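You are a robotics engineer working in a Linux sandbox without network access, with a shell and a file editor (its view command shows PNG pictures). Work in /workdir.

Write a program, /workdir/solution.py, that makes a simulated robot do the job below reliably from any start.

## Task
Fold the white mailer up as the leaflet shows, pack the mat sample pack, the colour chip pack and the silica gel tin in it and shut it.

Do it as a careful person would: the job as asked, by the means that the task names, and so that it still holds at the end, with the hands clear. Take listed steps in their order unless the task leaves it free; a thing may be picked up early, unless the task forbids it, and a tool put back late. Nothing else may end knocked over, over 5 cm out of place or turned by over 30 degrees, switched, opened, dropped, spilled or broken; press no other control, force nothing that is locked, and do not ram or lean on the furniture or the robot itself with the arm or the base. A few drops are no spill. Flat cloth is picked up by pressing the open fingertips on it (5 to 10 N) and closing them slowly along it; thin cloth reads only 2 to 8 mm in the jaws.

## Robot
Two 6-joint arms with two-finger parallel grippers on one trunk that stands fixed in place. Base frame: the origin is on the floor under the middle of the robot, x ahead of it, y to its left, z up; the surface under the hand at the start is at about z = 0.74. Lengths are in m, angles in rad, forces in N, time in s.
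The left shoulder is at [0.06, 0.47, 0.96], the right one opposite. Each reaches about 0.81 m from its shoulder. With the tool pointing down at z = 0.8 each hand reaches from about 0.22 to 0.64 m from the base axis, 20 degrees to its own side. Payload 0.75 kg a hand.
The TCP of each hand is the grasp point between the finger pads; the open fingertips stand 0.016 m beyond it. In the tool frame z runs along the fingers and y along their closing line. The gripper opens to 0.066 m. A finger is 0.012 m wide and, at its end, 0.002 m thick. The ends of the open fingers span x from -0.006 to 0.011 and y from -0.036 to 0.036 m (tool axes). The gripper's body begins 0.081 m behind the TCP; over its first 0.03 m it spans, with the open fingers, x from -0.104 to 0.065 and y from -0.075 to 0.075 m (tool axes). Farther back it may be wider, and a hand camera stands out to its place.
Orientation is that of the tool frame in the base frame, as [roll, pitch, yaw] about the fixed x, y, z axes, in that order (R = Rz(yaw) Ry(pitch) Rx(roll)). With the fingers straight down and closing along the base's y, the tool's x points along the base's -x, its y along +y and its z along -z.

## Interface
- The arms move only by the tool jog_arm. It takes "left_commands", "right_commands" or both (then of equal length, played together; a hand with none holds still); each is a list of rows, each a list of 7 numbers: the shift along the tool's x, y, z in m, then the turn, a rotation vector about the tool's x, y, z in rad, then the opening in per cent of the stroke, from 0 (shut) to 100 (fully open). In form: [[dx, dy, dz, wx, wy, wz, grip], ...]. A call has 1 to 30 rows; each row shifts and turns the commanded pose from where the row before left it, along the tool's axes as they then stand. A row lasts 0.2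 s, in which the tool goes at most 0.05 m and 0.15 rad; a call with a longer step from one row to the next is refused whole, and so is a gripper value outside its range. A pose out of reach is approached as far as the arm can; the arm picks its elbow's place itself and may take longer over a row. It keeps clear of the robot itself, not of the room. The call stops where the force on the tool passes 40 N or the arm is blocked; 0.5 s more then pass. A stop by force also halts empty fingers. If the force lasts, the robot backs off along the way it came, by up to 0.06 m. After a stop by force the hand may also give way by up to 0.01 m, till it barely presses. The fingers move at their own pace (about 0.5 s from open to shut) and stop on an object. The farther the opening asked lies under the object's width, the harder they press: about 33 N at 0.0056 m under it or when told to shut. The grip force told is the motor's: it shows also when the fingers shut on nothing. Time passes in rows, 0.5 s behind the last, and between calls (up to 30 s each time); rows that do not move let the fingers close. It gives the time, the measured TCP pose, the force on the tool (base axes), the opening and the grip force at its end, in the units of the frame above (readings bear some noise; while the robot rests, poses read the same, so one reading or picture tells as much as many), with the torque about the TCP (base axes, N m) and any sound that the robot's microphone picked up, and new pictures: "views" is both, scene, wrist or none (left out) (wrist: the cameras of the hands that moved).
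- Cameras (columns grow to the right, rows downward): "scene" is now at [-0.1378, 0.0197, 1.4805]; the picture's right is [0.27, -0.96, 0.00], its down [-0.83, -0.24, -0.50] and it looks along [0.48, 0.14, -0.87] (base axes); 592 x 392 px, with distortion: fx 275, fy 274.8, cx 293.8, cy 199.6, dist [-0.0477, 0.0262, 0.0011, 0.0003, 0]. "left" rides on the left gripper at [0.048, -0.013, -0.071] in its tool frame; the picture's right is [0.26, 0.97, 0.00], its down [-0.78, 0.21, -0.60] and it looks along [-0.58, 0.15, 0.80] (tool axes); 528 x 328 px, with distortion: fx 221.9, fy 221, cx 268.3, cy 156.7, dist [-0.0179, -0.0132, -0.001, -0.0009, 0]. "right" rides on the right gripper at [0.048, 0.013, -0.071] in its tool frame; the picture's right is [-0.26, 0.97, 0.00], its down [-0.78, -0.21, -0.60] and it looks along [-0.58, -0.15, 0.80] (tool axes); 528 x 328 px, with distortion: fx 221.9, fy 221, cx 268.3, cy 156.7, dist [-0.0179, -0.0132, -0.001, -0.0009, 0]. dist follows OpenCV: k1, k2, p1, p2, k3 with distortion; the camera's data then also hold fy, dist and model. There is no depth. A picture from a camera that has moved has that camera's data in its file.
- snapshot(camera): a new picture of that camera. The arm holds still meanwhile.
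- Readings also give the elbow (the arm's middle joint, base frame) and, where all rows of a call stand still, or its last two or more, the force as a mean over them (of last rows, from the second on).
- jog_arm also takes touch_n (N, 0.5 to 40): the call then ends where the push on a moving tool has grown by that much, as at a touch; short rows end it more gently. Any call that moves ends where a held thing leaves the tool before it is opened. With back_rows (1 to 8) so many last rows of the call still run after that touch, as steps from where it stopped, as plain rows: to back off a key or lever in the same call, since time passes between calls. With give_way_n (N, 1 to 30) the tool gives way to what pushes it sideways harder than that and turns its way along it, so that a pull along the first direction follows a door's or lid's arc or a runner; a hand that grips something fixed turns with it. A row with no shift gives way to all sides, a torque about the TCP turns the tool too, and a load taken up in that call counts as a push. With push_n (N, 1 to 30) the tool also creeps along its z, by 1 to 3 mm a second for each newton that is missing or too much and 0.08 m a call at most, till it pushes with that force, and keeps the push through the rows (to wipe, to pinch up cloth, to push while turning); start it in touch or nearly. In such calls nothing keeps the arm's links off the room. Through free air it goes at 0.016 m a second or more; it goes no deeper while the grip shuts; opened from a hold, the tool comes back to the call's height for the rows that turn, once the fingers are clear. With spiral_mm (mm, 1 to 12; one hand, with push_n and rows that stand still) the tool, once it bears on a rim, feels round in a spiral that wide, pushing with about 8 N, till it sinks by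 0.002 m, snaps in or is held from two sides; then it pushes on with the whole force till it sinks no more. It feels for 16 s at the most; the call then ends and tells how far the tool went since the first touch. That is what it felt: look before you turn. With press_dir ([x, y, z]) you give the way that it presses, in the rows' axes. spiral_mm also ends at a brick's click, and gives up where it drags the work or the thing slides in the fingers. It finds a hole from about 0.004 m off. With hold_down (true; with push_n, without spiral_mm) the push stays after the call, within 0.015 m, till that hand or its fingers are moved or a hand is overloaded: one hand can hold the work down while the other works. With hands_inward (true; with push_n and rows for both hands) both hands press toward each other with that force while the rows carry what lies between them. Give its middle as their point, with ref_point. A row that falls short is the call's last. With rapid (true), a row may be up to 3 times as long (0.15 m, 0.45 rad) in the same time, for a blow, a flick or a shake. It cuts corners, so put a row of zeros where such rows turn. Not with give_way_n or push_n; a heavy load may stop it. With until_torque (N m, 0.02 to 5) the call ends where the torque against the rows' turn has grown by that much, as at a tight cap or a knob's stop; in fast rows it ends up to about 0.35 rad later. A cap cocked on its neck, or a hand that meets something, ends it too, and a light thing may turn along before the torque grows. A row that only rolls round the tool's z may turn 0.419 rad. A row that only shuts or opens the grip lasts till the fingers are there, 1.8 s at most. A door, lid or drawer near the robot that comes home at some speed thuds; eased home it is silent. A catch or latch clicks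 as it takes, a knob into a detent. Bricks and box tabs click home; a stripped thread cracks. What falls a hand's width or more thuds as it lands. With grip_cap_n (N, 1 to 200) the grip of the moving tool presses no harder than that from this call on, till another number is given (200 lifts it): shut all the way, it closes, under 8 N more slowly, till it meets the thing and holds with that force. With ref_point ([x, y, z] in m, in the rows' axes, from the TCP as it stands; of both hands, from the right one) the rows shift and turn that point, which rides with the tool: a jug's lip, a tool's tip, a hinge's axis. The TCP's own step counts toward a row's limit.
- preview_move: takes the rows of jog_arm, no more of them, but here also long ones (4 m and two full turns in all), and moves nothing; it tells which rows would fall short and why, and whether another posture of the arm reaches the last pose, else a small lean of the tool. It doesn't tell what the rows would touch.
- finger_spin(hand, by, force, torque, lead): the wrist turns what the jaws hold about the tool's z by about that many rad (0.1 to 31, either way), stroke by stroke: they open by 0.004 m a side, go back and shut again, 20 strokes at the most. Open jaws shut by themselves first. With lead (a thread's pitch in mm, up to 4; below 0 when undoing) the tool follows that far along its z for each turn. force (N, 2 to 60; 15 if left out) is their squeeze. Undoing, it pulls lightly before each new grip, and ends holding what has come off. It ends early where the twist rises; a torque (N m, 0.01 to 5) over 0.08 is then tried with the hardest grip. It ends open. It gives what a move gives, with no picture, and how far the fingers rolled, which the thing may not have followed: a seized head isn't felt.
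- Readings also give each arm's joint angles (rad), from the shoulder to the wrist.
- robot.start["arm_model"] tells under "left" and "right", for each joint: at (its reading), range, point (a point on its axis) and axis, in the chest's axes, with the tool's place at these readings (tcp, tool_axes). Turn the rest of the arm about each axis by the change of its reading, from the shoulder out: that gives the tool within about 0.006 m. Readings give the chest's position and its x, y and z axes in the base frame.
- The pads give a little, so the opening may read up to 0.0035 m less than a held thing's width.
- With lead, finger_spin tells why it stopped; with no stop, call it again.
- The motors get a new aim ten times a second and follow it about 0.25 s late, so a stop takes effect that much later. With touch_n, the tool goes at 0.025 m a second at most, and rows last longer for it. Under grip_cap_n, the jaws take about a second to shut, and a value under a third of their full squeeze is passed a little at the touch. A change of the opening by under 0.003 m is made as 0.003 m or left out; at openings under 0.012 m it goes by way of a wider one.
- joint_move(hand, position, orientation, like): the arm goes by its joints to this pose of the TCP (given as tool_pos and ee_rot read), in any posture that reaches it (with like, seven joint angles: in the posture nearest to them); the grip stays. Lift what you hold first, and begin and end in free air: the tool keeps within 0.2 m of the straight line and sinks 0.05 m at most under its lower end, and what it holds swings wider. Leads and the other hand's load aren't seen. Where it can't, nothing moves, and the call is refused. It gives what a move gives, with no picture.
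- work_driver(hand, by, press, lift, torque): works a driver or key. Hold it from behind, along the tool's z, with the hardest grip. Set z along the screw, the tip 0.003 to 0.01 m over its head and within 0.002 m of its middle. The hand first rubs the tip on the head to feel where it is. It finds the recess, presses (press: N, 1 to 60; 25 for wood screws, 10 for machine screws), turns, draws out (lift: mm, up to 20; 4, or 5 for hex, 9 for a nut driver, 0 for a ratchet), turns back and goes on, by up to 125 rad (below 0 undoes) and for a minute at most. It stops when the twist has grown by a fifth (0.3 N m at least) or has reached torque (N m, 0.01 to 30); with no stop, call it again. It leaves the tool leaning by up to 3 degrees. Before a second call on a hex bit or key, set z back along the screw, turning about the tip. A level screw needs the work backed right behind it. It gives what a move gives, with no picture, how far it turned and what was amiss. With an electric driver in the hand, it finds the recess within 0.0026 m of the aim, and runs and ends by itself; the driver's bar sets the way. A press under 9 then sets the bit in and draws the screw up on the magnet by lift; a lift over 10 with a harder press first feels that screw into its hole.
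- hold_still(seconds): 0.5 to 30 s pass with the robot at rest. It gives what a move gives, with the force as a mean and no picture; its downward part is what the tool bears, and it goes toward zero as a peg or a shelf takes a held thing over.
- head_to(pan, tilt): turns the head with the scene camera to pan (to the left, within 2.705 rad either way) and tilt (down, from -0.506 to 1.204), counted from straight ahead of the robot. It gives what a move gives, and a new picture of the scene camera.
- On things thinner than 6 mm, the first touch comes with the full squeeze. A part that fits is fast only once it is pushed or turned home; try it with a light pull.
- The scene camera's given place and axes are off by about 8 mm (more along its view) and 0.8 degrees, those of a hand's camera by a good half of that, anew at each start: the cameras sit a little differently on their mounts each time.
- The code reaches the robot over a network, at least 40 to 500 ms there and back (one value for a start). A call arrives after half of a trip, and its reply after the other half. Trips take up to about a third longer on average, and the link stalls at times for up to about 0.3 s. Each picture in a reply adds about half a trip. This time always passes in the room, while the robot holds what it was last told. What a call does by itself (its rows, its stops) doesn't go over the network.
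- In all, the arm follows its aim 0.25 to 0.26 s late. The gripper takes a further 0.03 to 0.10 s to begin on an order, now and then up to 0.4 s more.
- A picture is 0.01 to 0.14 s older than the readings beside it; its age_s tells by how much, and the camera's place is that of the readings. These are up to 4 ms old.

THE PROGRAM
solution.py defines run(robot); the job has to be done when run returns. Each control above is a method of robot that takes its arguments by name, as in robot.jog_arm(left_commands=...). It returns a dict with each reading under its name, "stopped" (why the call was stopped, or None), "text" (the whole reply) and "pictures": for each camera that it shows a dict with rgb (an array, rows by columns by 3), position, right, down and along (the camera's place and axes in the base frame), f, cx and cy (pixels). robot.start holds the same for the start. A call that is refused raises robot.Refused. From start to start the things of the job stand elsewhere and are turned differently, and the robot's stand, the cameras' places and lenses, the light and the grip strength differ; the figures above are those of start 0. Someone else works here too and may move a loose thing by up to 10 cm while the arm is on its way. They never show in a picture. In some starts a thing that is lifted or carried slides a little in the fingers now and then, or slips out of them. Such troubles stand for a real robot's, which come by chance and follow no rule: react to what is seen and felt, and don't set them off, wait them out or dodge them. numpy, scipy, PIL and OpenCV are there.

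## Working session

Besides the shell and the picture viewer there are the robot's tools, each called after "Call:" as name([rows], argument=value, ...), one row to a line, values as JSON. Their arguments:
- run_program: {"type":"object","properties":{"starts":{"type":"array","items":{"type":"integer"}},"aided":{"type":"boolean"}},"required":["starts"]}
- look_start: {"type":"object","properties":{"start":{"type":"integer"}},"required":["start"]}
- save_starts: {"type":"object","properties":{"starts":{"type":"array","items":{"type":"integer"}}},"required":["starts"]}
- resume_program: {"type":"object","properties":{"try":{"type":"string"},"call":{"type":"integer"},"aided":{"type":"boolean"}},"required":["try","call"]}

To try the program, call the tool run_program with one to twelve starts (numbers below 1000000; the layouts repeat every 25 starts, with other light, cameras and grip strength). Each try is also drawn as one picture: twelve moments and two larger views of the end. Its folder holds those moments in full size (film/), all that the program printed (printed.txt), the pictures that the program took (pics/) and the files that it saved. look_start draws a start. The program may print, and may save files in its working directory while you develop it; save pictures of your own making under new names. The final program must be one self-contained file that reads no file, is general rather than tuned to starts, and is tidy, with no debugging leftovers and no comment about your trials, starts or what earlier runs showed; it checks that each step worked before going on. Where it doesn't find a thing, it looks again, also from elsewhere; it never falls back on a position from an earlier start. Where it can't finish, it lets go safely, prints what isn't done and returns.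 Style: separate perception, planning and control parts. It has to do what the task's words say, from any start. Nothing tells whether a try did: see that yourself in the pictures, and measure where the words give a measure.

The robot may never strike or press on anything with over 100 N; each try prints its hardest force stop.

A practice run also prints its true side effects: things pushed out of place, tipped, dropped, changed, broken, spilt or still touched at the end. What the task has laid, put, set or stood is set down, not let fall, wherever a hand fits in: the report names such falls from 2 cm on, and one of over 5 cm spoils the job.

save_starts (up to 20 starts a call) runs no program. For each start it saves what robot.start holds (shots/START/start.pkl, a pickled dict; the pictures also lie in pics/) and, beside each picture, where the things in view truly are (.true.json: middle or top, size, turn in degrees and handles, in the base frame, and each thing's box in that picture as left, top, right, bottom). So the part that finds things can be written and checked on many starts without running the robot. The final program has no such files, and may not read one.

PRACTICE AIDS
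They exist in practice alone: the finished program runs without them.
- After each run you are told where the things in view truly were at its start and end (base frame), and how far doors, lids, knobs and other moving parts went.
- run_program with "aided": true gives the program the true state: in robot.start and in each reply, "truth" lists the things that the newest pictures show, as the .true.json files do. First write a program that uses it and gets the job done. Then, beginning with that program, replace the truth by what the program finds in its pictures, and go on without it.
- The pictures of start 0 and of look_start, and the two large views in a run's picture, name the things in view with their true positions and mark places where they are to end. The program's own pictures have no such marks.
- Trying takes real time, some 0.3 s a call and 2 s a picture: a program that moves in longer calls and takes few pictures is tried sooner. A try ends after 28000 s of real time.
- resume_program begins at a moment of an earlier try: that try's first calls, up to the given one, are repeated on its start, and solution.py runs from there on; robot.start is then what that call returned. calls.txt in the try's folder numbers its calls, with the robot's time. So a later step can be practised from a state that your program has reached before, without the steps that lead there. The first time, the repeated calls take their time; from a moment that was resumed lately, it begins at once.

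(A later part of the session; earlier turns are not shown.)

```bash
cd /workdir; ls; wc -l src/*.py; cat exp.py; cat sm.sh; cat lg.sh; cat mk.sh
```

```text
dev.py
dr.sh
drop.py
dry.py
ed.py
exp.py
exp2.py
exp_main.py
hand.py
inbox.py
last
layouts.pkl
lg.sh
lib.py
mk.sh
mont.py
old
pics
runs
search.py
shots
sm.sh
solution.py
src
start0
stiff2.pkl
t.py
t1.py
t2.py
t3.py
t4.py
t5.py
t6.py
t7.py
v
   303 src/a_geometry.py
   558 src/b_perception.py
   217 src/c_control.py
   520 src/d_planning.py
   922 src/e_job.py
  2520 total
RESUME=[('105_start12',456)]; STEPS=1; TRACE=('ears in',); SPLIT=('overbend',); BOTH=False; PEEK='scene'; ONLY=('front',)
# short summary of the last N runs: step list, troubles, end
cd /workdir; for d in $(ls -d runs/* | tail -${1:-1}); do echo "#### $d"; python - $d <<'P'
import sys,re
L=open(sys.argv[1]+'/log.txt').read().split('\n'); out=[]
for l in L:
    m=re.match(r'(\d+) (.*?) \d+s:',l)
    if m:
        w=m.group(2).replace(' sample pack','').replace('colour chip pack','chips').replace('silica gel ','').replace(' wall','').replace('right','R').replace('left','L').replace(' to its place','').replace('calibrate arms','cal').replace(' inner','')
        out.append(m.group(1)+':'+w)
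    elif l.startswith('   ! ') and ('click' in l or 'left the tool' in l or 'ended' in l) or l.startswith(('    .','   inbox')) or not l: pass
    else: out.append('\n'+l[:210]+'\n')
print(', '.join(out).replace('\n, ','\n').replace(', \n','\n').replace('\n\n','\n').strip())
P
done
cd /workdir; for d in $(ls -d runs/* | tail -${1:-1}); do echo "#### $d"; ln -sfn $d last; cat $d/log.txt | cut -c1-260; done
cd /workdir; cat src/[a-e]_*.py dev.py "$@" > solution.py; python -m pyflakes solution.py 2>/dev/null | grep -v 'imported but\|redefinition' ; python -c "import ast;ast.parse(open('solution.py').read())"
```

```bash
cd /workdir; cat src/e_job.py
```

```text
# ======================================================================================
# The workplace: what is known of the things, and moving and looking among them
# ======================================================================================

LOCKED_SIDE = {'outer': 90.0, 'top': 86.0, 'inner': 93.0, 'front ear': 90.0, 'back ear': 90.0}
HEAD_LOOKS = ((0.0, 0.98), (0.35, 0.9), (-0.35, 0.9), (0.0, 0.7))
OUTLOOKS = ((0, 88, 0, 0.27), (-25, 62, 90, 0.24), (25, 62, -90, 0.24), (20, 60, 140, 0.25), (-20, 60, -140, 0.25),
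            (-35, 72, 0, 0.26), (0, 75, 60, 0.26), (0, 75, -60, 0.26))


class Workplace:
    def __init__(self, robot):
        self.hands = Hands(robot)
        self.arms = self.hands.arms
        self.box, self.bounds = None, np.array([[0.66, -0.4], [0.66, 0.4]])
        self.packs, self.packed, self.upright, self.locked = {}, {}, set(), set()
        self.overview, self.calibrated, self.lost = None, 0, False
        self.holder = self.just_measured = self.loading = None

    # ------------------------------------------------------------------------------ moving

    def obstacles(self, hand):
        other = self.arms[OTHER[hand]]
        return np.vstack([hand_cloud(other.hand, *other.pose, other.opening), leaflet_cloud(self.bounds)]
                         + ([self.box.cloud()] if self.box else []))

    def travel(self, hand, goal, *onward, load=0.0):
        """Bring a hand through free air to a goal, in a posture that suits the goals after it."""
        arm = self.arms[hand]
        travel, (bend, room) = Travel(hand, arm.opening, self.obstacles(hand), load), choose_bend(hand, [goal, *onward])
        if room < 0:
            raise Trouble(f'the {hand} hand does not reach all the way')
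        for detour in (False, True):
            try:
                for station, station_bend in travel.plan(arm.joints, goal, bend, detour):
                    self.hands.jump(hand, station, station_bend)
                return
            except Refusal:
                if detour:
                    raise

    def park(self, *hands):
        for hand in hands or SIDE:
            arm = self.arms[hand]
            if arm.goal is None or np.linalg.norm(arm.pose[0] - parked(hand).tip) > 0.02:
                self.travel(hand, parked(hand))

    def approach(self, hand, goals, *onward, pace=0.01):
        """Travel to the first goal, set the jaws there, and feel along the others up to the last."""
        self.travel(hand, *goals, *onward)
        self.hands.go(hand, goals[0], *goals[:-1], pace=pace)
        self.hands.settle(hand, 1.3 * MM)
        self.hands.go(hand, goals[-1], pace=0.007)

    def bear_down(self, force, *hands, inward=np.zeros(3)):
        """Press with about that force from where the fingertips come to rest."""
        self.holder = hands[0]
        for share in (0.5, 1.0):
            self.hands.move({hand: [self.arms[hand].goal.but(tip=self.arms[hand].pose[0],
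                                                             push=share * (inward - UP * force))] for hand in hands})

    def hold(self, hand, place, axes, force, opening=0.0):
        """Hold the blank down with one hand's fingertips."""
        path = pressing(self.box.at([*place, CARD]), axes, opening)
        above = path[0].but(UP * 0.06)
        self.travel(hand, above, *path)
        self.hands.go(hand, above, above, path[0], pace=0.015)
        self.hands.go(hand, *path, pace=0.01)
        self.bear_down(force, hand)

    def release(self, *hands, height=0.06):
        """Ease off where the fingertips are, then lift them."""
        eased = {hand: self.arms[hand].goal.but(tip=self.arms[hand].pose[0], push=np.zeros(3)) for hand in hands}
        self.hands.move({hand: [goal, goal.but(UP * 0.006), goal.but(UP * height)] for hand, goal in eased.items()},
                        pace=0.015)

    def let_go(self):
        """From wherever a step broke off: ease off, open the jaws and draw the hands back, the holding one last."""
        for hand in sorted(SIDE, key=lambda hand: hand == self.holder):
            arm = self.arms[hand]
            if arm.goal is None or arm.pose[0][2] > TABLE + 0.23:
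                continue
            eased = Goal(*arm.pose, arm.goal.opening)
            loose = eased.but(opening=STROKE) if arm.opening > 2 * MM else eased
            back = loose.but(-0.03 * loose.axes[:, 2])
            for goal in (eased, loose, back, back.but(-0.03 * loose.axes[:, 2] + UP * 0.03)):
                with suppress(Trouble):
                    self.hands.go(hand, goal, goal, pace=0.012, grip_cap_n=200)

    # ------------------------------------------------------------------ looking at the mailer

    def look_from(self, hand, target, *outlook):
        """A hand camera's view of a target, or None if there is no room for it."""
        goal = viewpoint(hand, target, *outlook)
        if goal is None or Travel(hand, STROKE, self.obstacles(hand)).clearance(goal.tip, goal.axes) < 0.015:
            return None
        self.travel(hand, goal)
        if self.arms[hand].opening < STROKE - 3 * MM:
            self.hands.go(hand, goal.but(opening=STROKE), goal, grip_cap_n=200)
        return self.hands.look(hand)

    def find_box(self):
        """Find the mailer from the head, in the shape that it is thought to have."""
        self.park()
        for look in HEAD_LOOKS:
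            view = self.hands.look_from_head(*look)
            box, score = find_mailer(view, self.box or BENCH)
            if score > 0.5:
                self.box = Fit([view], box, doubt=(10 * MM, 0.06), widths=(4, 3, 2.5)).mailer
                return view
        raise Trouble('the mailer is not to be seen')

    def calibrate(self, count):
        """Learn the arms' errors from so many pictures a hand of the flat blank, which must lie still meanwhile."""
        calibration, known = self.hands.calibration, self.box
        self.find_box()
        before = self.box
        calibration.begin_series(known if self.calibrated else before)
        used = Counter()
        for hand, arm in self.arms.items():
            for outlook in np.roll(OUTLOOKS, -3 * self.calibrated, 0):
                view = used[hand] < count and self.look_from(hand, calibration.blanks[-1].at([0, 50, 0]), *outlook)
                if view:
                    used[hand] += calibration.add(hand, view.picture, arm.q, arm.seat(view.picture), arm.opening)
            self.park(hand)
        view = self.find_box()
        shift, swing = self.box.away_from(before)
        if shift > 5 * MM or swing > 2 or min(used[hand] for hand in SIDE) < 2:
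            calibration.drop_series()
            raise Trouble('the blank was moved, or the hand cameras do not make it out')
        self.box, self.calibrated = calibration.blanks[-1], self.calibrated + 1
        view.doubt = (20 * MM, 0.02)
        view.place = view.place + self.box.origin - before.origin
        self.overview = Fit([view], self.box, doubt=(1e-6, 1e-6), widths=(4, 3, 2.5)).views[0]
        self.note_table(self.overview)

    def look_over(self):
        """A new view from the head, whose camera's pose is known from the calibration."""
        self.park()
        self.overview = View(self.hands.look_from_head(*HEAD_LOOKS[0]).picture, *self.overview.pose(), (2 * MM, 0.003))
        return self.overview

    def note_table(self, view):
        """Note where the packs lie and how far the table is free."""
        seen = {name: find_pack(view, name, self.box) for name in PACK_SIZES}
        bounds = far_bounds(view, self.box, [pack for pack in seen.values() if pack])
        self.bounds = np.minimum(bounds, self.bounds) if self.calibrated > 1 else bounds
        for name, pack in seen.items():
            if pack and (name not in self.packs or np.linalg.norm(pack.origin - self.packs[name].origin) > 0.02):
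                self.packs[name] = pack

    def locate(self, shapes):
        """The mailer's rough pose, from the head."""
        view = self.look_over()
        reach = 0.16 if shapes[0].folds['back'] > PROPPED else None
        found = max((find_mailer(view, shape, reach, 36) for shape in shapes), key=lambda option: option[1])[0]
        return Fit([view], found, doubt=(10 * MM, 0.06), widths=(4, 3, 2.5)).mailer

    def survey(self, *shapes):
        """Measure the mailer's pose and folds; it should be near one of the given shapes."""
        fixed = {name + MARK[s]: fold for s in self.locked for name, fold in LOCKED_SIDE.items()}
        fixed |= dict([('front', 89.5), ('back', 90.5)][:len(self.locked)])
        shapes, self.lost = [shape.folded(fixed) for shape in shapes or [self.box]], True
        for attempt in range(3):
            if attempt or self.calibrated < 2:
                found = self.locate(shapes)
                shapes = [shape.placed(found.x, found.y, found.yaw) for shape in shapes]
            if self.calibrated < 2:
                self.box, self.lost = found, False
                return
            views = [self.look_from(hand, shapes[0].at([-25 * SIDE[hand], 15, 30]), swing, 80, 0, 0.29)
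                     for hand in SIDE for swing in (-29, 10)]
            views = [view for view in views if view]
            fit = views and track(views, shapes, fixed)
            if fit and fit.share > (0.45, 0.4, 0.33)[attempt]:
                self.box, self.lost = fit.mailer, False
                return
        raise Trouble('the mailer cannot be made out')

    def note_wall(self, wall):
        """Note a wall that stands upright of itself. If it is knocked back later, a nudge sets it right."""
        if self.box.folds[wall] > 85:
            self.upright.add(wall)

    def sight(self, hand):
        """Correct the mailer's pose by a look from where a hand is."""
        loose = [name for name, fold in self.box.folds.items() if fold > 5]
        fit = Fit([self.hands.look(hand)], self.box, loose, (8 * MM, 0.05), (20, 12, 8, 5, 3, 2.5), 4.0)
        if fit.share < 0.4 or fit.mailer.away_from(self.box)[0] > 0.015:
            raise Trouble('the mailer is not where it was')
        self.box = fit.mailer

    # ------------------------------------------------------------------- looking at the packs

    def look_down(self, hand, target, distance, azimuth=105, elevation=100):
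        """A view of a place on the table from the side, so that the deck does not hide it."""
        return self.look_from(hand, target, -azimuth - SIDE[hand] * bearing(hand, target), elevation, 0, distance)

    def pack_views(self, name):
        """Views in which a pack may show: from the head first, then from the hands."""
        yield self.look_over()
        for hand in sorted(SIDE, key=lambda hand: (hand == 'right') != (name == MAT)):
            for x, y in ((0.32, 0.35), (0.32, 0.1), (0.52, 0.3)):
                yield self.look_down(hand, np.array([x, y * SIDE[hand], TABLE]), 0.3)
            self.park(hand)

    def look_at_pack(self, hand, name):
        """Correct a pack's pose by a look from close by. One just measured is trusted if glare hides it now."""
        view, pack = self.hands.look(hand), self.packs.pop(name)
        seen = fit_pack(view, pack) or measure_pack(view, pack, self.box)
        if seen and np.linalg.norm(seen.origin - pack.origin) < 0.03:
            self.packs[name] = seen
        elif not seen and pack is self.just_measured:
            self.packs[name] = pack
        else:
            raise Trouble(f'the {name} is not where it was')

    def seek_pack(self, name):
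        """Find a pack on the table and take a close look at it, from another side if need be."""
        for view in self.pack_views(name):
            rough = view and find_pack(view, name, self.box)
            for outlook in ((105, 100), (60, 80), (10, 85)) if rough else ():
                hand = nearer_hand(rough)
                self.park(OTHER[hand])
                close = self.look_down(hand, np.maximum(rough.origin, [0.3, -1, 0]), 0.24, *outlook)
                pack = close and measure_pack(close, rough, self.box)
                if pack:
                    self.packs[name] = self.just_measured = pack
                    return
        raise Trouble(f'the {name} is not to be seen')

    @property
    def stack_top(self):
        """The height at which the next pack will lie in the box."""
        return TABLE + (CARD + sum(PACK_SIZES[name][2] for name in self.packed)) * MM

    def look_into_box(self, hand, name):
        """The pose of a pack in the box, on top of those before it, or None."""
        self.park(OTHER[hand])
        view = self.look_down(hand, self.box.at([10 * SIDE[hand], 0, 30]), 0.21, 84, 98)
        return view and find_in_box(view, self.box, name, self.stack_top, self.packed.values())

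    def check_packed(self, hand, name):
        pack = self.look_into_box(hand, name)
        if pack is None:
            raise Trouble(f'the {name} is not to be seen in the box')
        self.packed[name], self.loading = pack, None


def nearer_hand(pack):
    return 'left' if pack.y > 0 else 'right'


# ======================================================================================
# The steps
# ======================================================================================

# ------------------------------------------------------------------------ moving the packs

def surroundings(work, hand, pack):
    others = [other.cloud(0.01) for other in work.packs.values() if other.name != pack.name]
    standing = work.obstacles(hand)
    return Travel(hand, STROKE, np.vstack([standing[standing[:, 2] > TABLE + 6 * MM], *others]))


def pick_up(work, hand, name, target, steepest):
    """Take a pack and lift it just clear. Gives the goal at which it would lie on its target."""
    arm, hands = work.arms[hand], work.hands
    for height in (0.085, 0.035, None):
        pack = work.packs[name]
        plan = plan_carry(surroundings(work, hand, pack), pack, target, steepest)
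        if plan is None:
            raise Trouble(f'the {name} cannot be gripped where it lies')
        grip = gripping(pack, plan[1], plan[0])
        if height is None:
            break
        above = grip.but(UP * height)
        if height > 0.05 or np.linalg.norm(turn_of(arm.goal.axes.T @ grip.axes)) > 0.5:
            work.travel(hand, grip.but(UP * 0.085), grip)
        hands.go(hand, above, pace=0.015, grip_cap_n=200)
        work.look_at_pack(hand, name)
    hands.go(hand, grip.but(UP * 0.025), pace=0.012)
    hands.settle(hand)
    hands.go(hand, grip, pace=0.007, touch_n=14)
    hands.go(hand, grip.but(opening=0), grip_cap_n=28)
    del work.packs[name]
    check_grip(arm, pack)
    outward = np.array([max(Travel.DECK[0] + 0.015 - pack.cloud()[:, 0].min(), 0), 0, 0])
    hands.go(hand, grip.but(UP * 0.022, opening=0), grip.but(UP * 0.022 + outward, opening=0), pace=0.012)
    return gripping(target, plan[2], plan[0]).but(opening=0)


def check_grip(arm, pack):
    if abs(arm.opening - pack.size[1] + 1 * MM) > 3.5 * MM:
< truncated lines 297-606 >
...ut(push=0.4 * goal.push) for goal in stroke.goals])
        work.hands.wait(3)
        work.hands.go(stroke.hand, *[stroke.goals[-1].but(box.axes @ shift * MM, push=np.zeros(3)) for shift in leave],
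                      pace=0.01)
    work.release(HAND_AT[-s], height=0.1)
    work.survey(box.folded(dict.fromkeys(walls, 88)), box)


def raise_side(work, s):
    box = work.box
    hold_for_side(work, s)
    stroke = raising_stroke(box, s)
    reach(work, stroke)
    overbend(work, stroke, 10, [(25 * s, 0, 5), (40 * s, 0, 40)])
    work.release(HAND_AT[-s], height=0.1)
    work.survey(box.folded(dict(zip(side_names(s), (50, 2, 19)))), box)


def roll_side(work, s):
    """Roll a raised side wall over, squeeze it flat, and draw it down until its tabs click into their slots."""
    box, hand, hands = work.box, HAND_AT[s], work.hands
    arm, clicks = work.arms[hand], hands.clicks
    hold_for_side(work, s)
    flat = Goal(box.at([94 * s, 0, 23]), sided(box, s, 180, 93, -90, 12), 0.0)
    if box.folds['top' + MARK[s]] + box.folds['inner' + MARK[s]] < 130:
        stroke = rolling_stroke(box, s)
        reach(work, stroke)
        hands.creep(hand, *stroke.goals, pace=0.006)
    else:
        work.approach(hand, [flat.but(-back * flat.axes[:, 2], opening=0.06) for back in (0.08, 0.055, 0)])
    hands.go(HAND_AT[-s], work.arms[HAND_AT[-s]].goal.but(push=-UP * 7))
    hands.work(hand, flat.but(-0.003 * s * box.axes[:, 0], opening=0.027), flat, grip_cap_n=33)
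    flat = flat.but(tip=arm.pose[0])
    for squeeze in (15, 11, 8):
        if hands.clicks == clicks and 5 * MM < arm.opening < 14 * MM and arm.pose[0][2] > flat.tip[2] - 8 * MM:
            hands.work(hand, flat.but(push=-UP * 20), flat.but(push=-UP * 36), grip_cap_n=squeeze)
    eased = flat.but(tip=arm.pose[0])
    loose = eased.but(opening=0.03 if hands.clicks > clicks else STROKE)
    hands.work(hand, eased, loose, grip_cap_n=200)
    hands.go(hand, loose.but(-0.07 * loose.axes[:, 2]), pace=0.012)
    if hands.clicks > clicks:
        work.locked.add(s)
        path = pressing(box.at([94 * s, 0, 65]), sided(box, s, 180, 85, -90, 12))
        hands.go(hand, path[0], path[0], path[0], path[1], pace=0.01)
        hands.settle(hand)
        hands.go(hand, path[2], pace=0.005)
        work.bear_down(30.0, hand)
        work.release(hand)
    work.release(HAND_AT[-s], height=0.1)
    shapes = [box.folded(dict(zip(side_names(s), folds))) for folds in ((88, 72, 105), (70, 50, 50))] + [box]
    work.survey(*([box.folded({'back': 89})] if s in work.locked else shapes))


# ------------------------------------------------------------------------------ the lid

def swing_lid(work, held, free, seconds):
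    """While the left hand holds the box by its wall, bend the lid to one fold and let it go at another."""
    box, hands, holder = work.box, work.hands, work.arms['left']
    grip_wall(work, -1, 24)
    hands.work('left', holder.goal.but(tip=holder.pose[0], push=2 * box.axes[:, 0] - UP * 24))
    fold, aside = box.folds['lid'], box.axes[:, 0] * 0.09
    grip, way = on_lid(box, fold, STROKE), [on_lid(box, angle) for angle in spaced(fold, held, 6)]
    work.travel('right', grip.but(aside), grip, *way)
    hands.go('right', grip.but(aside), grip.but(aside), grip, pace=0.012)
    hands.work('right', on_lid(box, fold), grip_cap_n=200)
    hands.go('right', *way, pace=0.01)
    hands.wait(seconds)
    hands.go('right', *[on_lid(box, angle) for angle in spaced(held, free, 6)], pace=0.01)
    work.box, grip = box.folded({'lid': free}), on_lid(box, free, STROKE)
    hands.work('right', grip)
    hands.go('right', grip.but(aside), pace=0.015)
    leave_wall(work, -1)
    work.survey(work.box, box)


def turn_wings_in(work):
    """Take both wings, turn them square to the lid, and bring the lid down so that they enter the box."""
    box, hands, lid = work.box, work.hands, work.box.folds['lid']

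    def both(goals_at, **options):
        hands.move({HAND_AT[s]: goals_at(s) for s in (1, -1)}, **options)

    def way(s):
        wing = box.folds['wing' + MARK[s]]
        return ([on_wing(box, s, lid + (2 - lid) * share, wing + (98 - wing) * share).but(push=-UP * 3)
                 for share in spaced(0, 1, 1 / 14)]
                + [on_wing(box, s, fold, 98).but(push=-UP * 4) for fold in spaced(2, 58, 5)])

    grips = {s: on_wing(box, s, lid, box.folds['wing' + MARK[s]], 0.04) for s in (1, -1)}
    work.park('left')
    for s, grip in grips.items():
        above = grip.but(-0.05 * grip.axes[:, 2])
        work.travel(HAND_AT[s], above, grip, *way(s))
        hands.go(HAND_AT[s], above, above)
        hands.settle(HAND_AT[s])
    both(lambda s: [grips[s]], pace=0.01)
    for s, grip in grips.items():
        hands.work(HAND_AT[s], grip.but(opening=0.0), grip_cap_n=200)
    both(way, pace=0.008)
    hands.wait(20)
    work.box = box.folded({'lid': 33, 'wing+': 87, 'wing-': 87})
    loose = {s: on_wing(box, s, 57, 93, 0.012) for s in (1, -1)}
    both(lambda s: [loose[s]] * 3)
    both(lambda s: [loose[s].but(-0.026 * loose[s].axes[:, 2] + box.axes @ shift * MM)
                    for shift in ((0, 0, 0), (45 * s, 0, 5), (60 * s, 0, 60))], pace=0.01)
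    work.survey(work.box, box)


def hold_by_ridge(work):
    """Hold the box down with the left hand's open fingers on top of its side wall, outside the lid's way."""
    box = work.box
    work.park('right')
    on = Goal(box.at([-97, 0, 65.5]), sided(box, -1, 180, 54, 180), STROKE)
    work.approach('left', [on.but(UP * 0.03 - box.axes[:, 0] * 0.025), on.but(UP * 0.007), on.but(-UP * 0.002)])
    work.bear_down(25.0, 'left', inward=4.5 * box.axes[:, 0])


def leave_ridge(work):
    work.release('left', height=0.012)
    work.hands.go('left', work.arms['left'].goal.but(UP * 0.04 - work.box.axes[:, 0] * 0.03))


def bend_tuck(work):
    box, hands = work.box, work.hands
    lid, tuck = box.folds['lid'] + 2, box.folds['tuck']
    hold_by_ridge(work)
    way = [on_tuck(box, lid + (50 - lid) * share, tuck + (92 - tuck) * share) for share in spaced(0, 1, 1 / 14)]
    grip = on_tuck(box, lid, tuck, 0.05)
    aside = grip.but(-0.05 * grip.axes[:, 2])
    work.travel('right', aside, grip, *way)
    hands.go('right', aside, aside, grip, pace=0.01)
    hands.work('right', grip.but(opening=0.0), grip_cap_n=200)
    hands.go('right', *way, pace=0.01)
    hands.wait(15)
    hands.go('right', on_tuck(box, 46, 75), on_tuck(box, 42, 60), pace=0.01)
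    work.box, loose = box.folded({'lid': 39, 'tuck': 52}), on_tuck(box, 41, 55, 0.03)
    hands.work('right', loose)
    hands.go('right', loose.but(-0.05 * loose.axes[:, 2]), pace=0.012)
    leave_ridge(work)
    work.survey(work.box, box)


def shut_lid(work):
    box, hands = work.box, work.hands
    hold_by_ridge(work)
    first, *way = shutting_goals(box)
    work.approach('right', [first.but(-back * first.axes[:, 2]) for back in (0.05, 0.012, 0)], *way)
    hands.creep('right', *way, pace=0.005)
    work.box = box.folded({'lid': 85, 'tuck': 96})
    hands.go('right', way[-1].but(tip=work.arms['right'].pose[0], push=-UP * 12))
    hands.wait(20)
    work.release('right')
    leave_ridge(work)
    work.survey(work.box, box.folded({'lid': 50, 'tuck': 72}))


def press_lid(work):
    work.park('left')
    path = pressing(work.box.at([0, -32, 64]), work.box.tool(150, 75, 0))
    work.approach('right', [path[0].but(UP * 0.03), *path])
    work.hands.go('right', *[path[-1].but(push=-UP * force) for force in (6, 12, 18)], pace=0.004)
    work.hands.wait(25)
    work.release('right')
    work.survey(work.box.folded({'lid': 90, 'tuck': 92}))


# ======================================================================================
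# The job
# ======================================================================================

PLACING = 'slide the mailer to its place'


class Job:
    """Chooses each step by what was seen after the one before, so that a step that failed is done again."""

    TRIES = 8

    def __init__(self, robot):
        self.work, self.tries = Workplace(robot), Counter()
        self.failed = False

    def steps(self):
        """What is still to do, in order: a name for each step, and what does it."""
        work = self.work
        if work.lost:
            yield 'find the mailer again', work.survey
        if not work.calibrated:
            yield 'calibrate the arms', partial(work.calibrate, 3)
        for name in PACK_SIZES:
            if name not in work.packs and name not in work.packed:
                yield f'find the {name}', partial(recover, work, name) if work.loading else partial(work.seek_pack, name)
        yield from self.arranging()
        if work.calibrated < 2:
            yield 'calibrate the arms at the bench', partial(work.calibrate, 5)
        yield from self.folding()
        yield from self.packing()
        yield from self.shutting()

    def leeway(self):
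        """How far the mailer may stand from its place, and by how many degrees it may be turned."""
        work, folds = self.work, self.work.box.folds
        if folds['lid'] > 20 if work.locked else folds['outer+'] + folds['outer-'] > 15:
            return np.inf, np.inf           # it offers no hold by which to slide it
        if self.tries[PLACING] == 0 and self.failed:
            return 0.007, 3
        if len(work.locked) == 2 and folds['lid'] < -28 and any(abs(pack.y) < 0.3 for pack in work.packs.values()):
            return 0.06, 12
        return (0.011, 4) if self.tries[PLACING] < 2 and work.calibrated > 1 and folds['front'] < 30 else (0.02, 7)

    def arranging(self):
        work, folds = self.work, self.work.box.folds
        lifting = folds['front'] > STARTED and folds['back'] < PROPPED      # the tuck flap may catch under the leaflet
        gap = (22 + 10 * self.tries['prop the back wall'] if lifting else 15) * MM
        bench = bench_for(work.box, work.bounds, gap)
        cramped = lifting and self.tries[PLACING] < 2 and leaflet_gap(work.box, work.bounds) < gap - 7 * MM
        astray = cramped or np.any(np.greater(work.box.away_from(bench), self.leeway()))
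        if astray or folds['front'] < 30:
            area = work_area(slide_poses(work.box, bench, work.bounds))
            for pack in sorted(work.packs.values(), key=lambda pack: -abs(pack.y)):
                if pack.gap(area) < 0.008:
                    yield f'set aside the {pack.name}', partial(set_aside, work, pack.name, area)
        if astray:
            yield PLACING, partial(shift_by_wall, work, bench, *work.locked) if work.locked else partial(slide, work, bench)

    def folding(self):
        work, folds = self.work, self.work.box.folds
        for s in (-1, 1):
            if folds['outer' + MARK[s]] < 15 and folds['inner' + MARK[s]] < 9:
                yield f'start the {HAND_AT[s]} inner wall', partial(
                    pinch_up, work, HAND_AT[s], 'inner' + MARK[s], (163 * s, 0), 90, 34, 7.5)
        if not work.locked:
            yield from self.raising()
        yield from self.locking()

    def raising(self):
        work, folds = self.work, self.work.box.folds
        if folds['front'] < STARTED:
            yield 'start the front wall', partial(pinch_up, work, 'right', 'front', (75, -49.5), 180, 31, 9)
        if folds['back'] < PROPPED:
            yield 'prop the back wall', partial(prop_back, work)
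        for wall, step in (('front', raise_front), ('back', raise_back)):
            weak = folds[wall] < 75 or self.tries[f'raise the {wall} wall'] < 4
            if weak and wall not in work.upright and max(folds[f'{wall} ear{mark}'] for mark in '+-') < 45:
                yield f'raise the {wall} wall', partial(step, work)

    def locking(self):
        work, folds = self.work, self.work.box.folds
        for s in (-1, 1):
            walls = [wall for wall in ('front', 'back') if folds[f'{wall} ear{MARK[s]}'] < 68]
            if walls and folds['outer' + MARK[s]] < 15:
                yield f'turn the {HAND_AT[s]} ears in', partial(turn_ears_in, work, s, walls)
        walls = [wall for wall in ('front', 'back') if folds[wall] < 85]
        if walls and not work.locked and self.tries['square the walls'] < 2 + self.tries['lock the left side wall']:
            yield 'square the walls', partial(square_walls, work, walls)
        for s in (-1, 1):
            if s not in work.locked:
                if work.locked:
                    yield from self.clearing_lid()
                if folds['outer' + MARK[s]] < 30:
                    yield f'raise the {HAND_AT[s]} side wall', partial(raise_side, work, s)
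                yield f'lock the {HAND_AT[s]} side wall', partial(roll_side, work, s)

    def clearing_lid(self):
        """Once a side holds the back wall, the lid can be bent out of the hands' way."""
        if self.work.box.folds['lid'] > -28:
            yield 'bend the lid back', partial(swing_lid, self.work, -66, -38, 20)

    def packing(self):
        for name in PACK_SIZES:
            if name not in self.work.packed:
                yield from self.clearing_lid()
                yield f'pack the {name}', partial(put_in, self.work, name)

    def shutting(self):
        work, folds = self.work, self.work.box.folds
        if folds['lid'] < -15:
            yield 'set the lid upright', partial(swing_lid, work, 14, 0, 10)
        if folds['lid'] < 20 or (folds['lid'] < 60 and min(folds['wing+'], folds['wing-']) < 70):
            yield 'turn the wings in', partial(turn_wings_in, work)
        if folds['lid'] < 72 and folds['tuck'] < 35:
            yield 'bend the tuck flap', partial(bend_tuck, work)
        if not tucked(work.box):
            yield 'shut the lid', partial(shut_lid, work)
        if not self.tries['press the lid home'] or folds['lid'] < 86:
            yield 'press the lid home', partial(press_lid, work)

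    def attempt(self, name, step):
        """Do a step. If it breaks off, get the hands clear and see how things stand."""
        self.tries[name] += 1
        if not name.startswith(('find', 'set aside', PLACING)):
            self.failed, self.tries[PLACING] = False, 0
        try:
            step()
            if name.startswith('find'):
                self.tries[name] = 0
        except Trouble as trouble:
            print(f'Could not {name}: {trouble}.')
            self.work.let_go()
            self.work.lost = self.work.calibrated > 0
            self.failed = not isinstance(trouble, Slip)

    def do(self):
        """Work until all is done or a step has failed too often. Gives the name of that step, or None."""
        for name, step in iter(lambda: next(self.steps(), None), None):
            if self.tries[name] >= self.TRIES:
                return name
            self.attempt(name, step)
        return None


def run(robot):
    job = Job(robot)
    undone = job.do()
    with suppress(Trouble):
        job.work.park()
    print(f'Not done: could not {undone}, nor the steps after it.' if undone else 'The mailer is packed and shut.')
```

```bash
cd /workdir; sed -n 295,608p src/e_job.py
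```

```text
def check_grip(arm, pack):
    if abs(arm.opening - pack.size[1] + 1 * MM) > 3.5 * MM:
        raise Trouble(f'the {pack.name} is not in the jaws')


def carry(work, hand, pack, over):
    """Take a pack to a goal, low over the table if the wrist can follow that way and nothing stands in it."""
    start, around = work.arms[hand].goal, Travel(hand, pack.size[1], work.obstacles(hand), pack.size[0] / 2)
    way = [between(start, over, share) for share in spaced(0, 1, 0.1)]
    if min(choose_bend(hand, [start, over])) < 0 or min(around.clearance(g.tip, g.axes, 0) for g in way) < 3 * MM:
        work.hands.go(hand, start.but(UP * 0.03))
        work.travel(hand, over.but(UP * 0.03), over, load=pack.size[0] / 2)
    work.hands.go(hand, over, pace=0.02)
    check_grip(work.arms[hand], pack)


def drag(work, name):
    """Press on a pack that lies too far out or too far in, and slide it into easy reach."""
    pack = work.packs[name]
    hand = nearer_hand(pack)
    plan = plan_drag(surroundings(work, hand, pack), pack)
    if plan is None:
        raise Trouble(f'the {name} is out of reach')
    path, way = plan
    work.approach(hand, [path[0].but(UP * 0.04), path[0], path[0]], path[-1], path[-1].but(way))
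    work.look_at_pack(hand, name)
    shift = work.packs.pop(name).origin - pack.origin
    work.hands.go(hand, *[goal.but(shift) for goal in path], pace=0.008)
    work.bear_down(12.0, hand)
    work.hands.go(hand, work.arms[hand].goal.but(way), pace=0.01)
    work.release(hand)


def set_aside(work, name, area):
    """Carry a pack, low over the table, to a place beside the work."""
    pack = work.packs[name]
    hand, others = nearer_hand(pack), [other for other in work.packs.values() if other is not pack]
    work.park(OTHER[hand])
    places = [place for place in parking_places(pack, hand, others, area)
              if bare(work.overview, place.cloud(0.01), work.box, pack)]
    around = surroundings(work, hand, pack)
    target = next((place for place in places[:4] if plan_carry(around, pack, place, 40)), None)
    if target is None:
        return drag(work, name)
    lay = pick_up(work, hand, name, target, 40)
    carry(work, hand, pack, lay.but(UP * 0.022))
    work.hands.go(hand, lay, pace=0.008)
    check_grip(work.arms[hand], pack)
    work.hands.go(hand, lay.but(opening=STROKE), grip_cap_n=200)
    work.hands.go(hand, lay.but(UP * 0.085, opening=STROKE), pace=0.015)
    work.packs[name] = measure_pack(work.hands.look(hand), target, work.box) or target


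def put_in(work, name):
    """Lay a pack in the box, on top of those that are in it."""
    pack, box, hands = work.packs[name], work.box, work.hands
    hand, first = nearer_hand(pack), not work.packed
    along = [np.clip(box.local(under.origin)[0], -20, 20) for under in work.packed.values()]
    target = Pack(name, *box.at([along[-1] if along else 0, 2, 0])[:2], box.yaw, work.stack_top)
    work.park(OTHER[hand])
    steepest, area = 10 if first else 20, work_area([box])
    if pack.gap(area) < 0.008 and not plan_carry(surroundings(work, hand, pack), pack, target, steepest):
        return set_aside(work, name, area)
    lay = pick_up(work, hand, name, target, steepest)
    lay = lay.but(UP * (11 if first else 1) * MM, axes=turn(box.axes[:, 0] * np.radians(2)) @ lay.axes)
    above = lay.but(UP * (TABLE + 0.095 - lay.tip[2]))
    beside = above.but(box.axes[:, 0] * (-SIDE[hand] * (0.135 + pack.size[0] / 2) - box.local(lay.tip)[0] * MM))
    carry(work, hand, pack, beside.but(-UP * 0.065))
    work.loading = hand
    hands.go(hand, beside, above, above.but(-UP * 0.015), pace=0.025)
    hands.settle(hand, 2 * MM)
    check_grip(work.arms[hand], pack)
    hands.go(hand, lay, pace=0.008)
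    hands.settle(hand, 2 * MM)
    opened = lay.but(opening=pack.size[1] + (3 if first else 7) * MM)
    hands.go(hand, opened, opened, grip_cap_n=200)
    hands.go(hand, above.but(UP * 0.025, opening=opened.opening), pace=0.012)
    work.check_packed(hand, name)


def tamp(work, hand):
    """Sweep over a side wall and down behind it, so that a pack which has caught on the wall lies down."""
    box, s = work.box, -SIDE[hand]
    height, axes = (work.stack_top - TABLE) / MM + 19, sided(box, s, 180, 90, 0)
    outside, inside, down = (Goal(box.at([x * s, 0, z]), axes, 0.0) for x, z in ((175, 71), (64, 71), (60, height)))
    work.travel(hand, outside.but(UP * 0.06), outside, inside, down)
    work.hands.go(hand, outside.but(UP * 0.06), outside, pace=0.012)
    work.hands.settle(hand)
    work.hands.go(hand, inside, pace=0.008)
    with suppress(Trouble):
        work.hands.go(hand, down, pace=0.005, touch_n=10)
    work.hands.go(hand, inside.but(UP * 0.05), pace=0.012)


def recover(work, name):
    """Find a pack that was lost at the box. If it leans on the wall, inside or out, get it to lie flat."""
    hand, box = work.loading, work.box

    def on_table():
        with suppress(Trouble):
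            work.seek_pack(name)
            if work.packs[name].gap(work.box.at(PANELS['base'].points)) > 6 * MM:
                work.loading = None
            else:
                del work.packs[name]
        return name in work.packs

    if on_table():
        return
    if not work.look_into_box(hand, name) and -SIDE[hand] * box.y < 0.06:
        shift_by_wall(work, box.placed(*box.at([45 * SIDE[hand], 0, 0])[:2], box.yaw), SIDE[hand])
        if on_table():
            return
    tamp(work, hand)
    work.check_packed(hand, name)


# ----------------------------------------------------------------------- placing the blank

def slide(work, target):
    """Press on the blank with both hands and take it toward a target."""
    box, arms, hands = work.box, work.arms, work.hands
    places, tools, poses = plan_slide(slide_poses(box, target, work.bounds))
    paths = {hand: pressing(box.at(places[hand]), tools[hand]) for hand in SIDE}
    for hand, path in paths.items():
        work.travel(hand, path[0].but(UP * 0.05), *path)
    hands.move(paths, pace=0.012)
    work.bear_down(15.0, *SIDE)
    held = {hand: box.local(arms[hand].pose[0]) for hand in SIDE}
    hands.move({hand: [arms[hand].goal.but(pose.at(held[hand]) - box.at(held[hand])) for pose in poses]
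                for hand in SIDE}, pace=0.012)
    work.box = poses[-1]
    for _ in range(3):
        lags = {hand: (poses[-1].at(held[hand]) - arms[hand].pose[0]) * [1, 1, 0] for hand in SIDE}
        if max(map(np.linalg.norm, lags.values())) < 2.5 * MM:
            break
        hands.move({hand: [arms[hand].goal.but(np.clip(lags[hand], -0.012, 0.012))] for hand in SIDE}, pace=0.004)
    work.release(*SIDE)
    work.survey()


def grip_wall(work, s, height):
    hand, wall = HAND_AT[s], on_wall(work.box, s, height, 0.03)
    work.park(OTHER[hand])
    work.approach(hand, [wall.but((height - above) * MM * wall.axes[:, 2]) for above in (100, 75, height)])
    work.hands.work(hand, wall.but(opening=0.0), grip_cap_n=200)
    if not 5 * MM < work.arms[hand].opening < 14 * MM:
        raise Trouble('the side wall is not in the jaws')


def leave_wall(work, s):
    hand, arm = HAND_AT[s], work.arms[HAND_AT[s]]
    eased = arm.goal.but(tip=arm.pose[0], push=np.zeros(3))
    work.hands.work(hand, eased, eased.but(opening=0.03))
    work.hands.go(hand, eased.but(-0.08 * eased.axes[:, 2], opening=0.03), pace=0.012)


def shift_by_wall(work, target, *sides):
    """Grip one of these locked side walls and slide the box to a target."""
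    poses = slide_poses(work.box, target, work.bounds)
    ways = {s: [on_wall(pose, s, 44) for pose in poses] for s in sides}
    s = max(sides, key=lambda s: choose_bend(HAND_AT[s], ways[s])[1])
    grip_wall(work, s, 44)
    work.hands.go(HAND_AT[s], *ways[s], pace=0.01)
    work.hands.settle(HAND_AT[s], 2 * MM)
    work.box = target
    leave_wall(work, s)
    work.survey()


# ---------------------------------------------------------------------------- the walls

def pinch_up(work, hand, name, place, azimuth, tilt, squeeze):
    """Start a fold: one finger bears on the card, the other grips the flap's edge and tilts it up.

    The jaws are kept from closing so far that the first finger could wedge itself into the crease.
    """
    arm, hands, panel = work.arms[hand], work.hands, PANELS[name]
    edge = np.max(panel.outline @ panel.outward[:2])
    span, narrow = (edge - panel.outward[:2] @ place) * MM, (edge - panel.outward @ panel.pivot - 0.9) * MM
    work.park(OTHER[hand])
    for look in (True, False):
        foot, upright = work.box.at([*place, CARD]), work.box.tool(azimuth, 90)
        outward = work.box.axes @ panel.outward
        landing = pinching(foot + UP * 2.7 * MM, outward, upright, -5.0, STROKE)
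        if look:
            work.travel(hand, landing.but(UP * 0.06), landing, pinching(foot, outward, upright, tilt, span))
            hands.go(hand, landing.but(UP * 0.06))
            work.sight(hand)
    hands.go(hand, landing.but(UP * 0.03), landing.but(UP * 0.005), pace=0.008)
    hands.settle(hand)
    hands.go(hand, landing.but(-UP * 1.5 * MM), pace=0.004)
    work.bear_down(31.0, hand)
    pressed = arm.goal
    for slant in np.arange(-4.4, 1.5, 0.5):
        hands.go(hand, pressed.but(-UP * np.radians(slant + 5) * STROKE / 2,
                                   axes=pinching(foot, outward, upright, slant, STROKE).axes))
        if arm.torque @ np.cross(outward, UP) < -0.35:
            break
    foot = foot + arm.pose[0] - pinching(foot, outward, upright, slant, STROKE).tip
    push = pressed.push - 2.5 * outward
    shut = pinching(foot, outward, upright, slant, span).but(opening=narrow, push=push)
    hands.go(hand, shut, shut, shut, grip_cap_n=squeeze)
    gripped = arm.opening
    foot = foot + arm.pose[0] - pinching(foot, outward, upright, slant, gripped).tip
    if narrow + 0.5 * MM < gripped < STROKE - 0.6 * MM:
        with suppress(Trouble):
            hands.go(hand, *[pinching(foot, outward, upright, angle, gripped).but(opening=narrow, push=push)
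                             for angle in spaced(slant, tilt, 3)], pace=0.008)
            hands.wait(15)
    widening = arm.goal.axes[:, 1] * finger_toward(arm.goal.axes, outward) * (STROKE - arm.opening) / 2
    opened = arm.goal.but(tip=arm.pose[0] + widening, push=-UP * 3, opening=STROKE)
    hands.go(hand, opened, grip_cap_n=200)
    clear = opened.but(-0.012 * opened.axes[:, 2], push=np.zeros(3))
    hands.go(hand, clear, clear.but(UP * 0.06), pace=0.012)
    work.survey(work.box.folded({name: 0.47 * tilt}), work.box)


def reach(work, stroke):
    way_in = stroke.way_in()
    work.travel(stroke.hand, *way_in, *stroke.goals)
    work.hands.go(stroke.hand, *way_in[:-1], pace=0.01)
    work.hands.settle(stroke.hand, 1.5 * MM)
    work.hands.go(stroke.hand, way_in[-1], pace=0.008)


def overbend(work, stroke, seconds, leave):
    """Bend a crease well past its place and hold it there, so that it springs back to near its place."""
    work.hands.creep(stroke.hand, *stroke.goals)
    work.hands.wait(seconds)
    back = stroke.way_back()
    work.hands.go(stroke.hand, *back, *[back[-1].but(work.box.axes @ shift * MM) for shift in leave], pace=0.015)
    work.box = work.box.folded({stroke.crease: resting(stroke.folds[-1])})


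def prop_back(work):
    """Rock the blank by its front flap, slip a finger under the lid, and raise the back wall part way."""
    box = work.box
    work.park('right')
    work.hold('left', (-45, -100), box.tool(0, 62, -90), 8)
    stroke = back_stroke(box, max(9, box.folds['back'] - 4), 86)
    reach(work, stroke)
    work.release('left')
    work.hold('left', (-30, -15), box.tool(30, 70, 90), 20)
    overbend(work, stroke, 10, [(90, 5, 0), (90, 5, 60)])
    work.release('left')
    work.survey(box.folded({'back': 44, 'lid': box.folds['lid'] + 7}), box)


def stood_up(box, wall):
    return box.folded({wall: 89, wall + ' ear+': -18, wall + ' ear-': -18})


def raise_front(work):
    """Scoop the front wall half way up, which may shift the blank; from there, overbend it."""
    box, scoop = work.box, work.box.folds['front'] < 35
    work.park('right')
    work.hold('left', (-22, 22) if scoop else (-55, 31), box.tool(0, 55, 0), 26 if scoop else 21)
    stroke = (front_stroke(box, box.folds['front'], 95, 28) if scoop
              else front_stroke(box, min(box.folds['front'] - 5, 70), OVERBENT, 45))
    reach(work, stroke)
    overbend(work, stroke, 3 if scoop else 20, [(0, -5, 60)])
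    work.release('left')
    work.survey(work.box if scoop else stood_up(box, 'front'), box)
    work.note_wall('front')


def raise_back(work):
    """Raise the back wall by the lid; once it stands, overbend it."""
    box, low = work.box, work.box.folds['back'] < 62
    work.park('right')
    work.hold('left', (-145, -25), box.tool(15, 52, -45), 31)
    stroke = back_stroke(box, box.folds['back'] - 4, 148) if low else back_press(box, box.folds['back'] - 4)
    reach(work, stroke)
    overbend(work, stroke, 3 if low else 20, [(90, 10, 0), (90, 10, 50)] if low else [(5, 15, 0), (70, 15, 20)])
    work.release('left')
    work.survey(box.folded({'back': 75, 'lid': box.folds['lid'] + 7}) if low else stood_up(box, 'back'), box)
    work.note_wall('back')


def hold_for_side(work, s):
    """Hold the base down with the open fingers of the far hand, astride the other side's wall."""
    work.park(HAND_AT[s])
    work.hold(HAND_AT[-s], (-93 * s, 3), sided(work.box, -s, 180, 93, -90, 13), 22, STROKE)


def turn_ears_in(work, s, walls):
    box, holder = work.box, HAND_AT[-s]
    if work.locked:
        hold_for_side(work, s)
    else:
        work.park(HAND_AT[s])
        work.hold(holder, (-45 * s, 0), sided(box, s, 30, 80, 90), 23)
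    for wall in walls:
        stroke = ear_stroke(work.box, wall, s)
        reach(work, stroke)
        overbend(work, stroke, 15, [(50 * s, 0, 30), (60 * s, 0, 80)])
    work.release(holder, height=0.1)
    work.survey(work.box.folded({wall: box.folds[wall] - 7 for wall in ('front', 'back')}), box)


def square_walls(work, walls):
    """Nudge the front and back walls upright, so that a side wall will pass over their ears."""
    box, s = work.box, 1 if work.box.folds['outer-'] < 15 else -1
    hold_for_side(work, s)
    for wall in walls:
        if wall == 'front':
            stroke, leave = front_stroke(box, box.folds[wall] - 6, 93, 68, s), [(0, -15, 0), (0, -15, 60)]
        else:
            stroke, leave = back_stroke(box, box.folds[wall] - 6, 90, s), [(0, 25, 0), (90 * s, 25, 0), (90 * s, 25, 50)]
        reach(work, stroke)
        work.hands.creep(stroke.hand, *[goal.but(push=0.4 * goal.push) for goal in stroke.goals])
        work.hands.wait(3)
        work.hands.go(stroke.hand, *[stroke.goals[-1].but(box.axes @ shift * MM, push=np.zeros(3)) for shift in leave],
```

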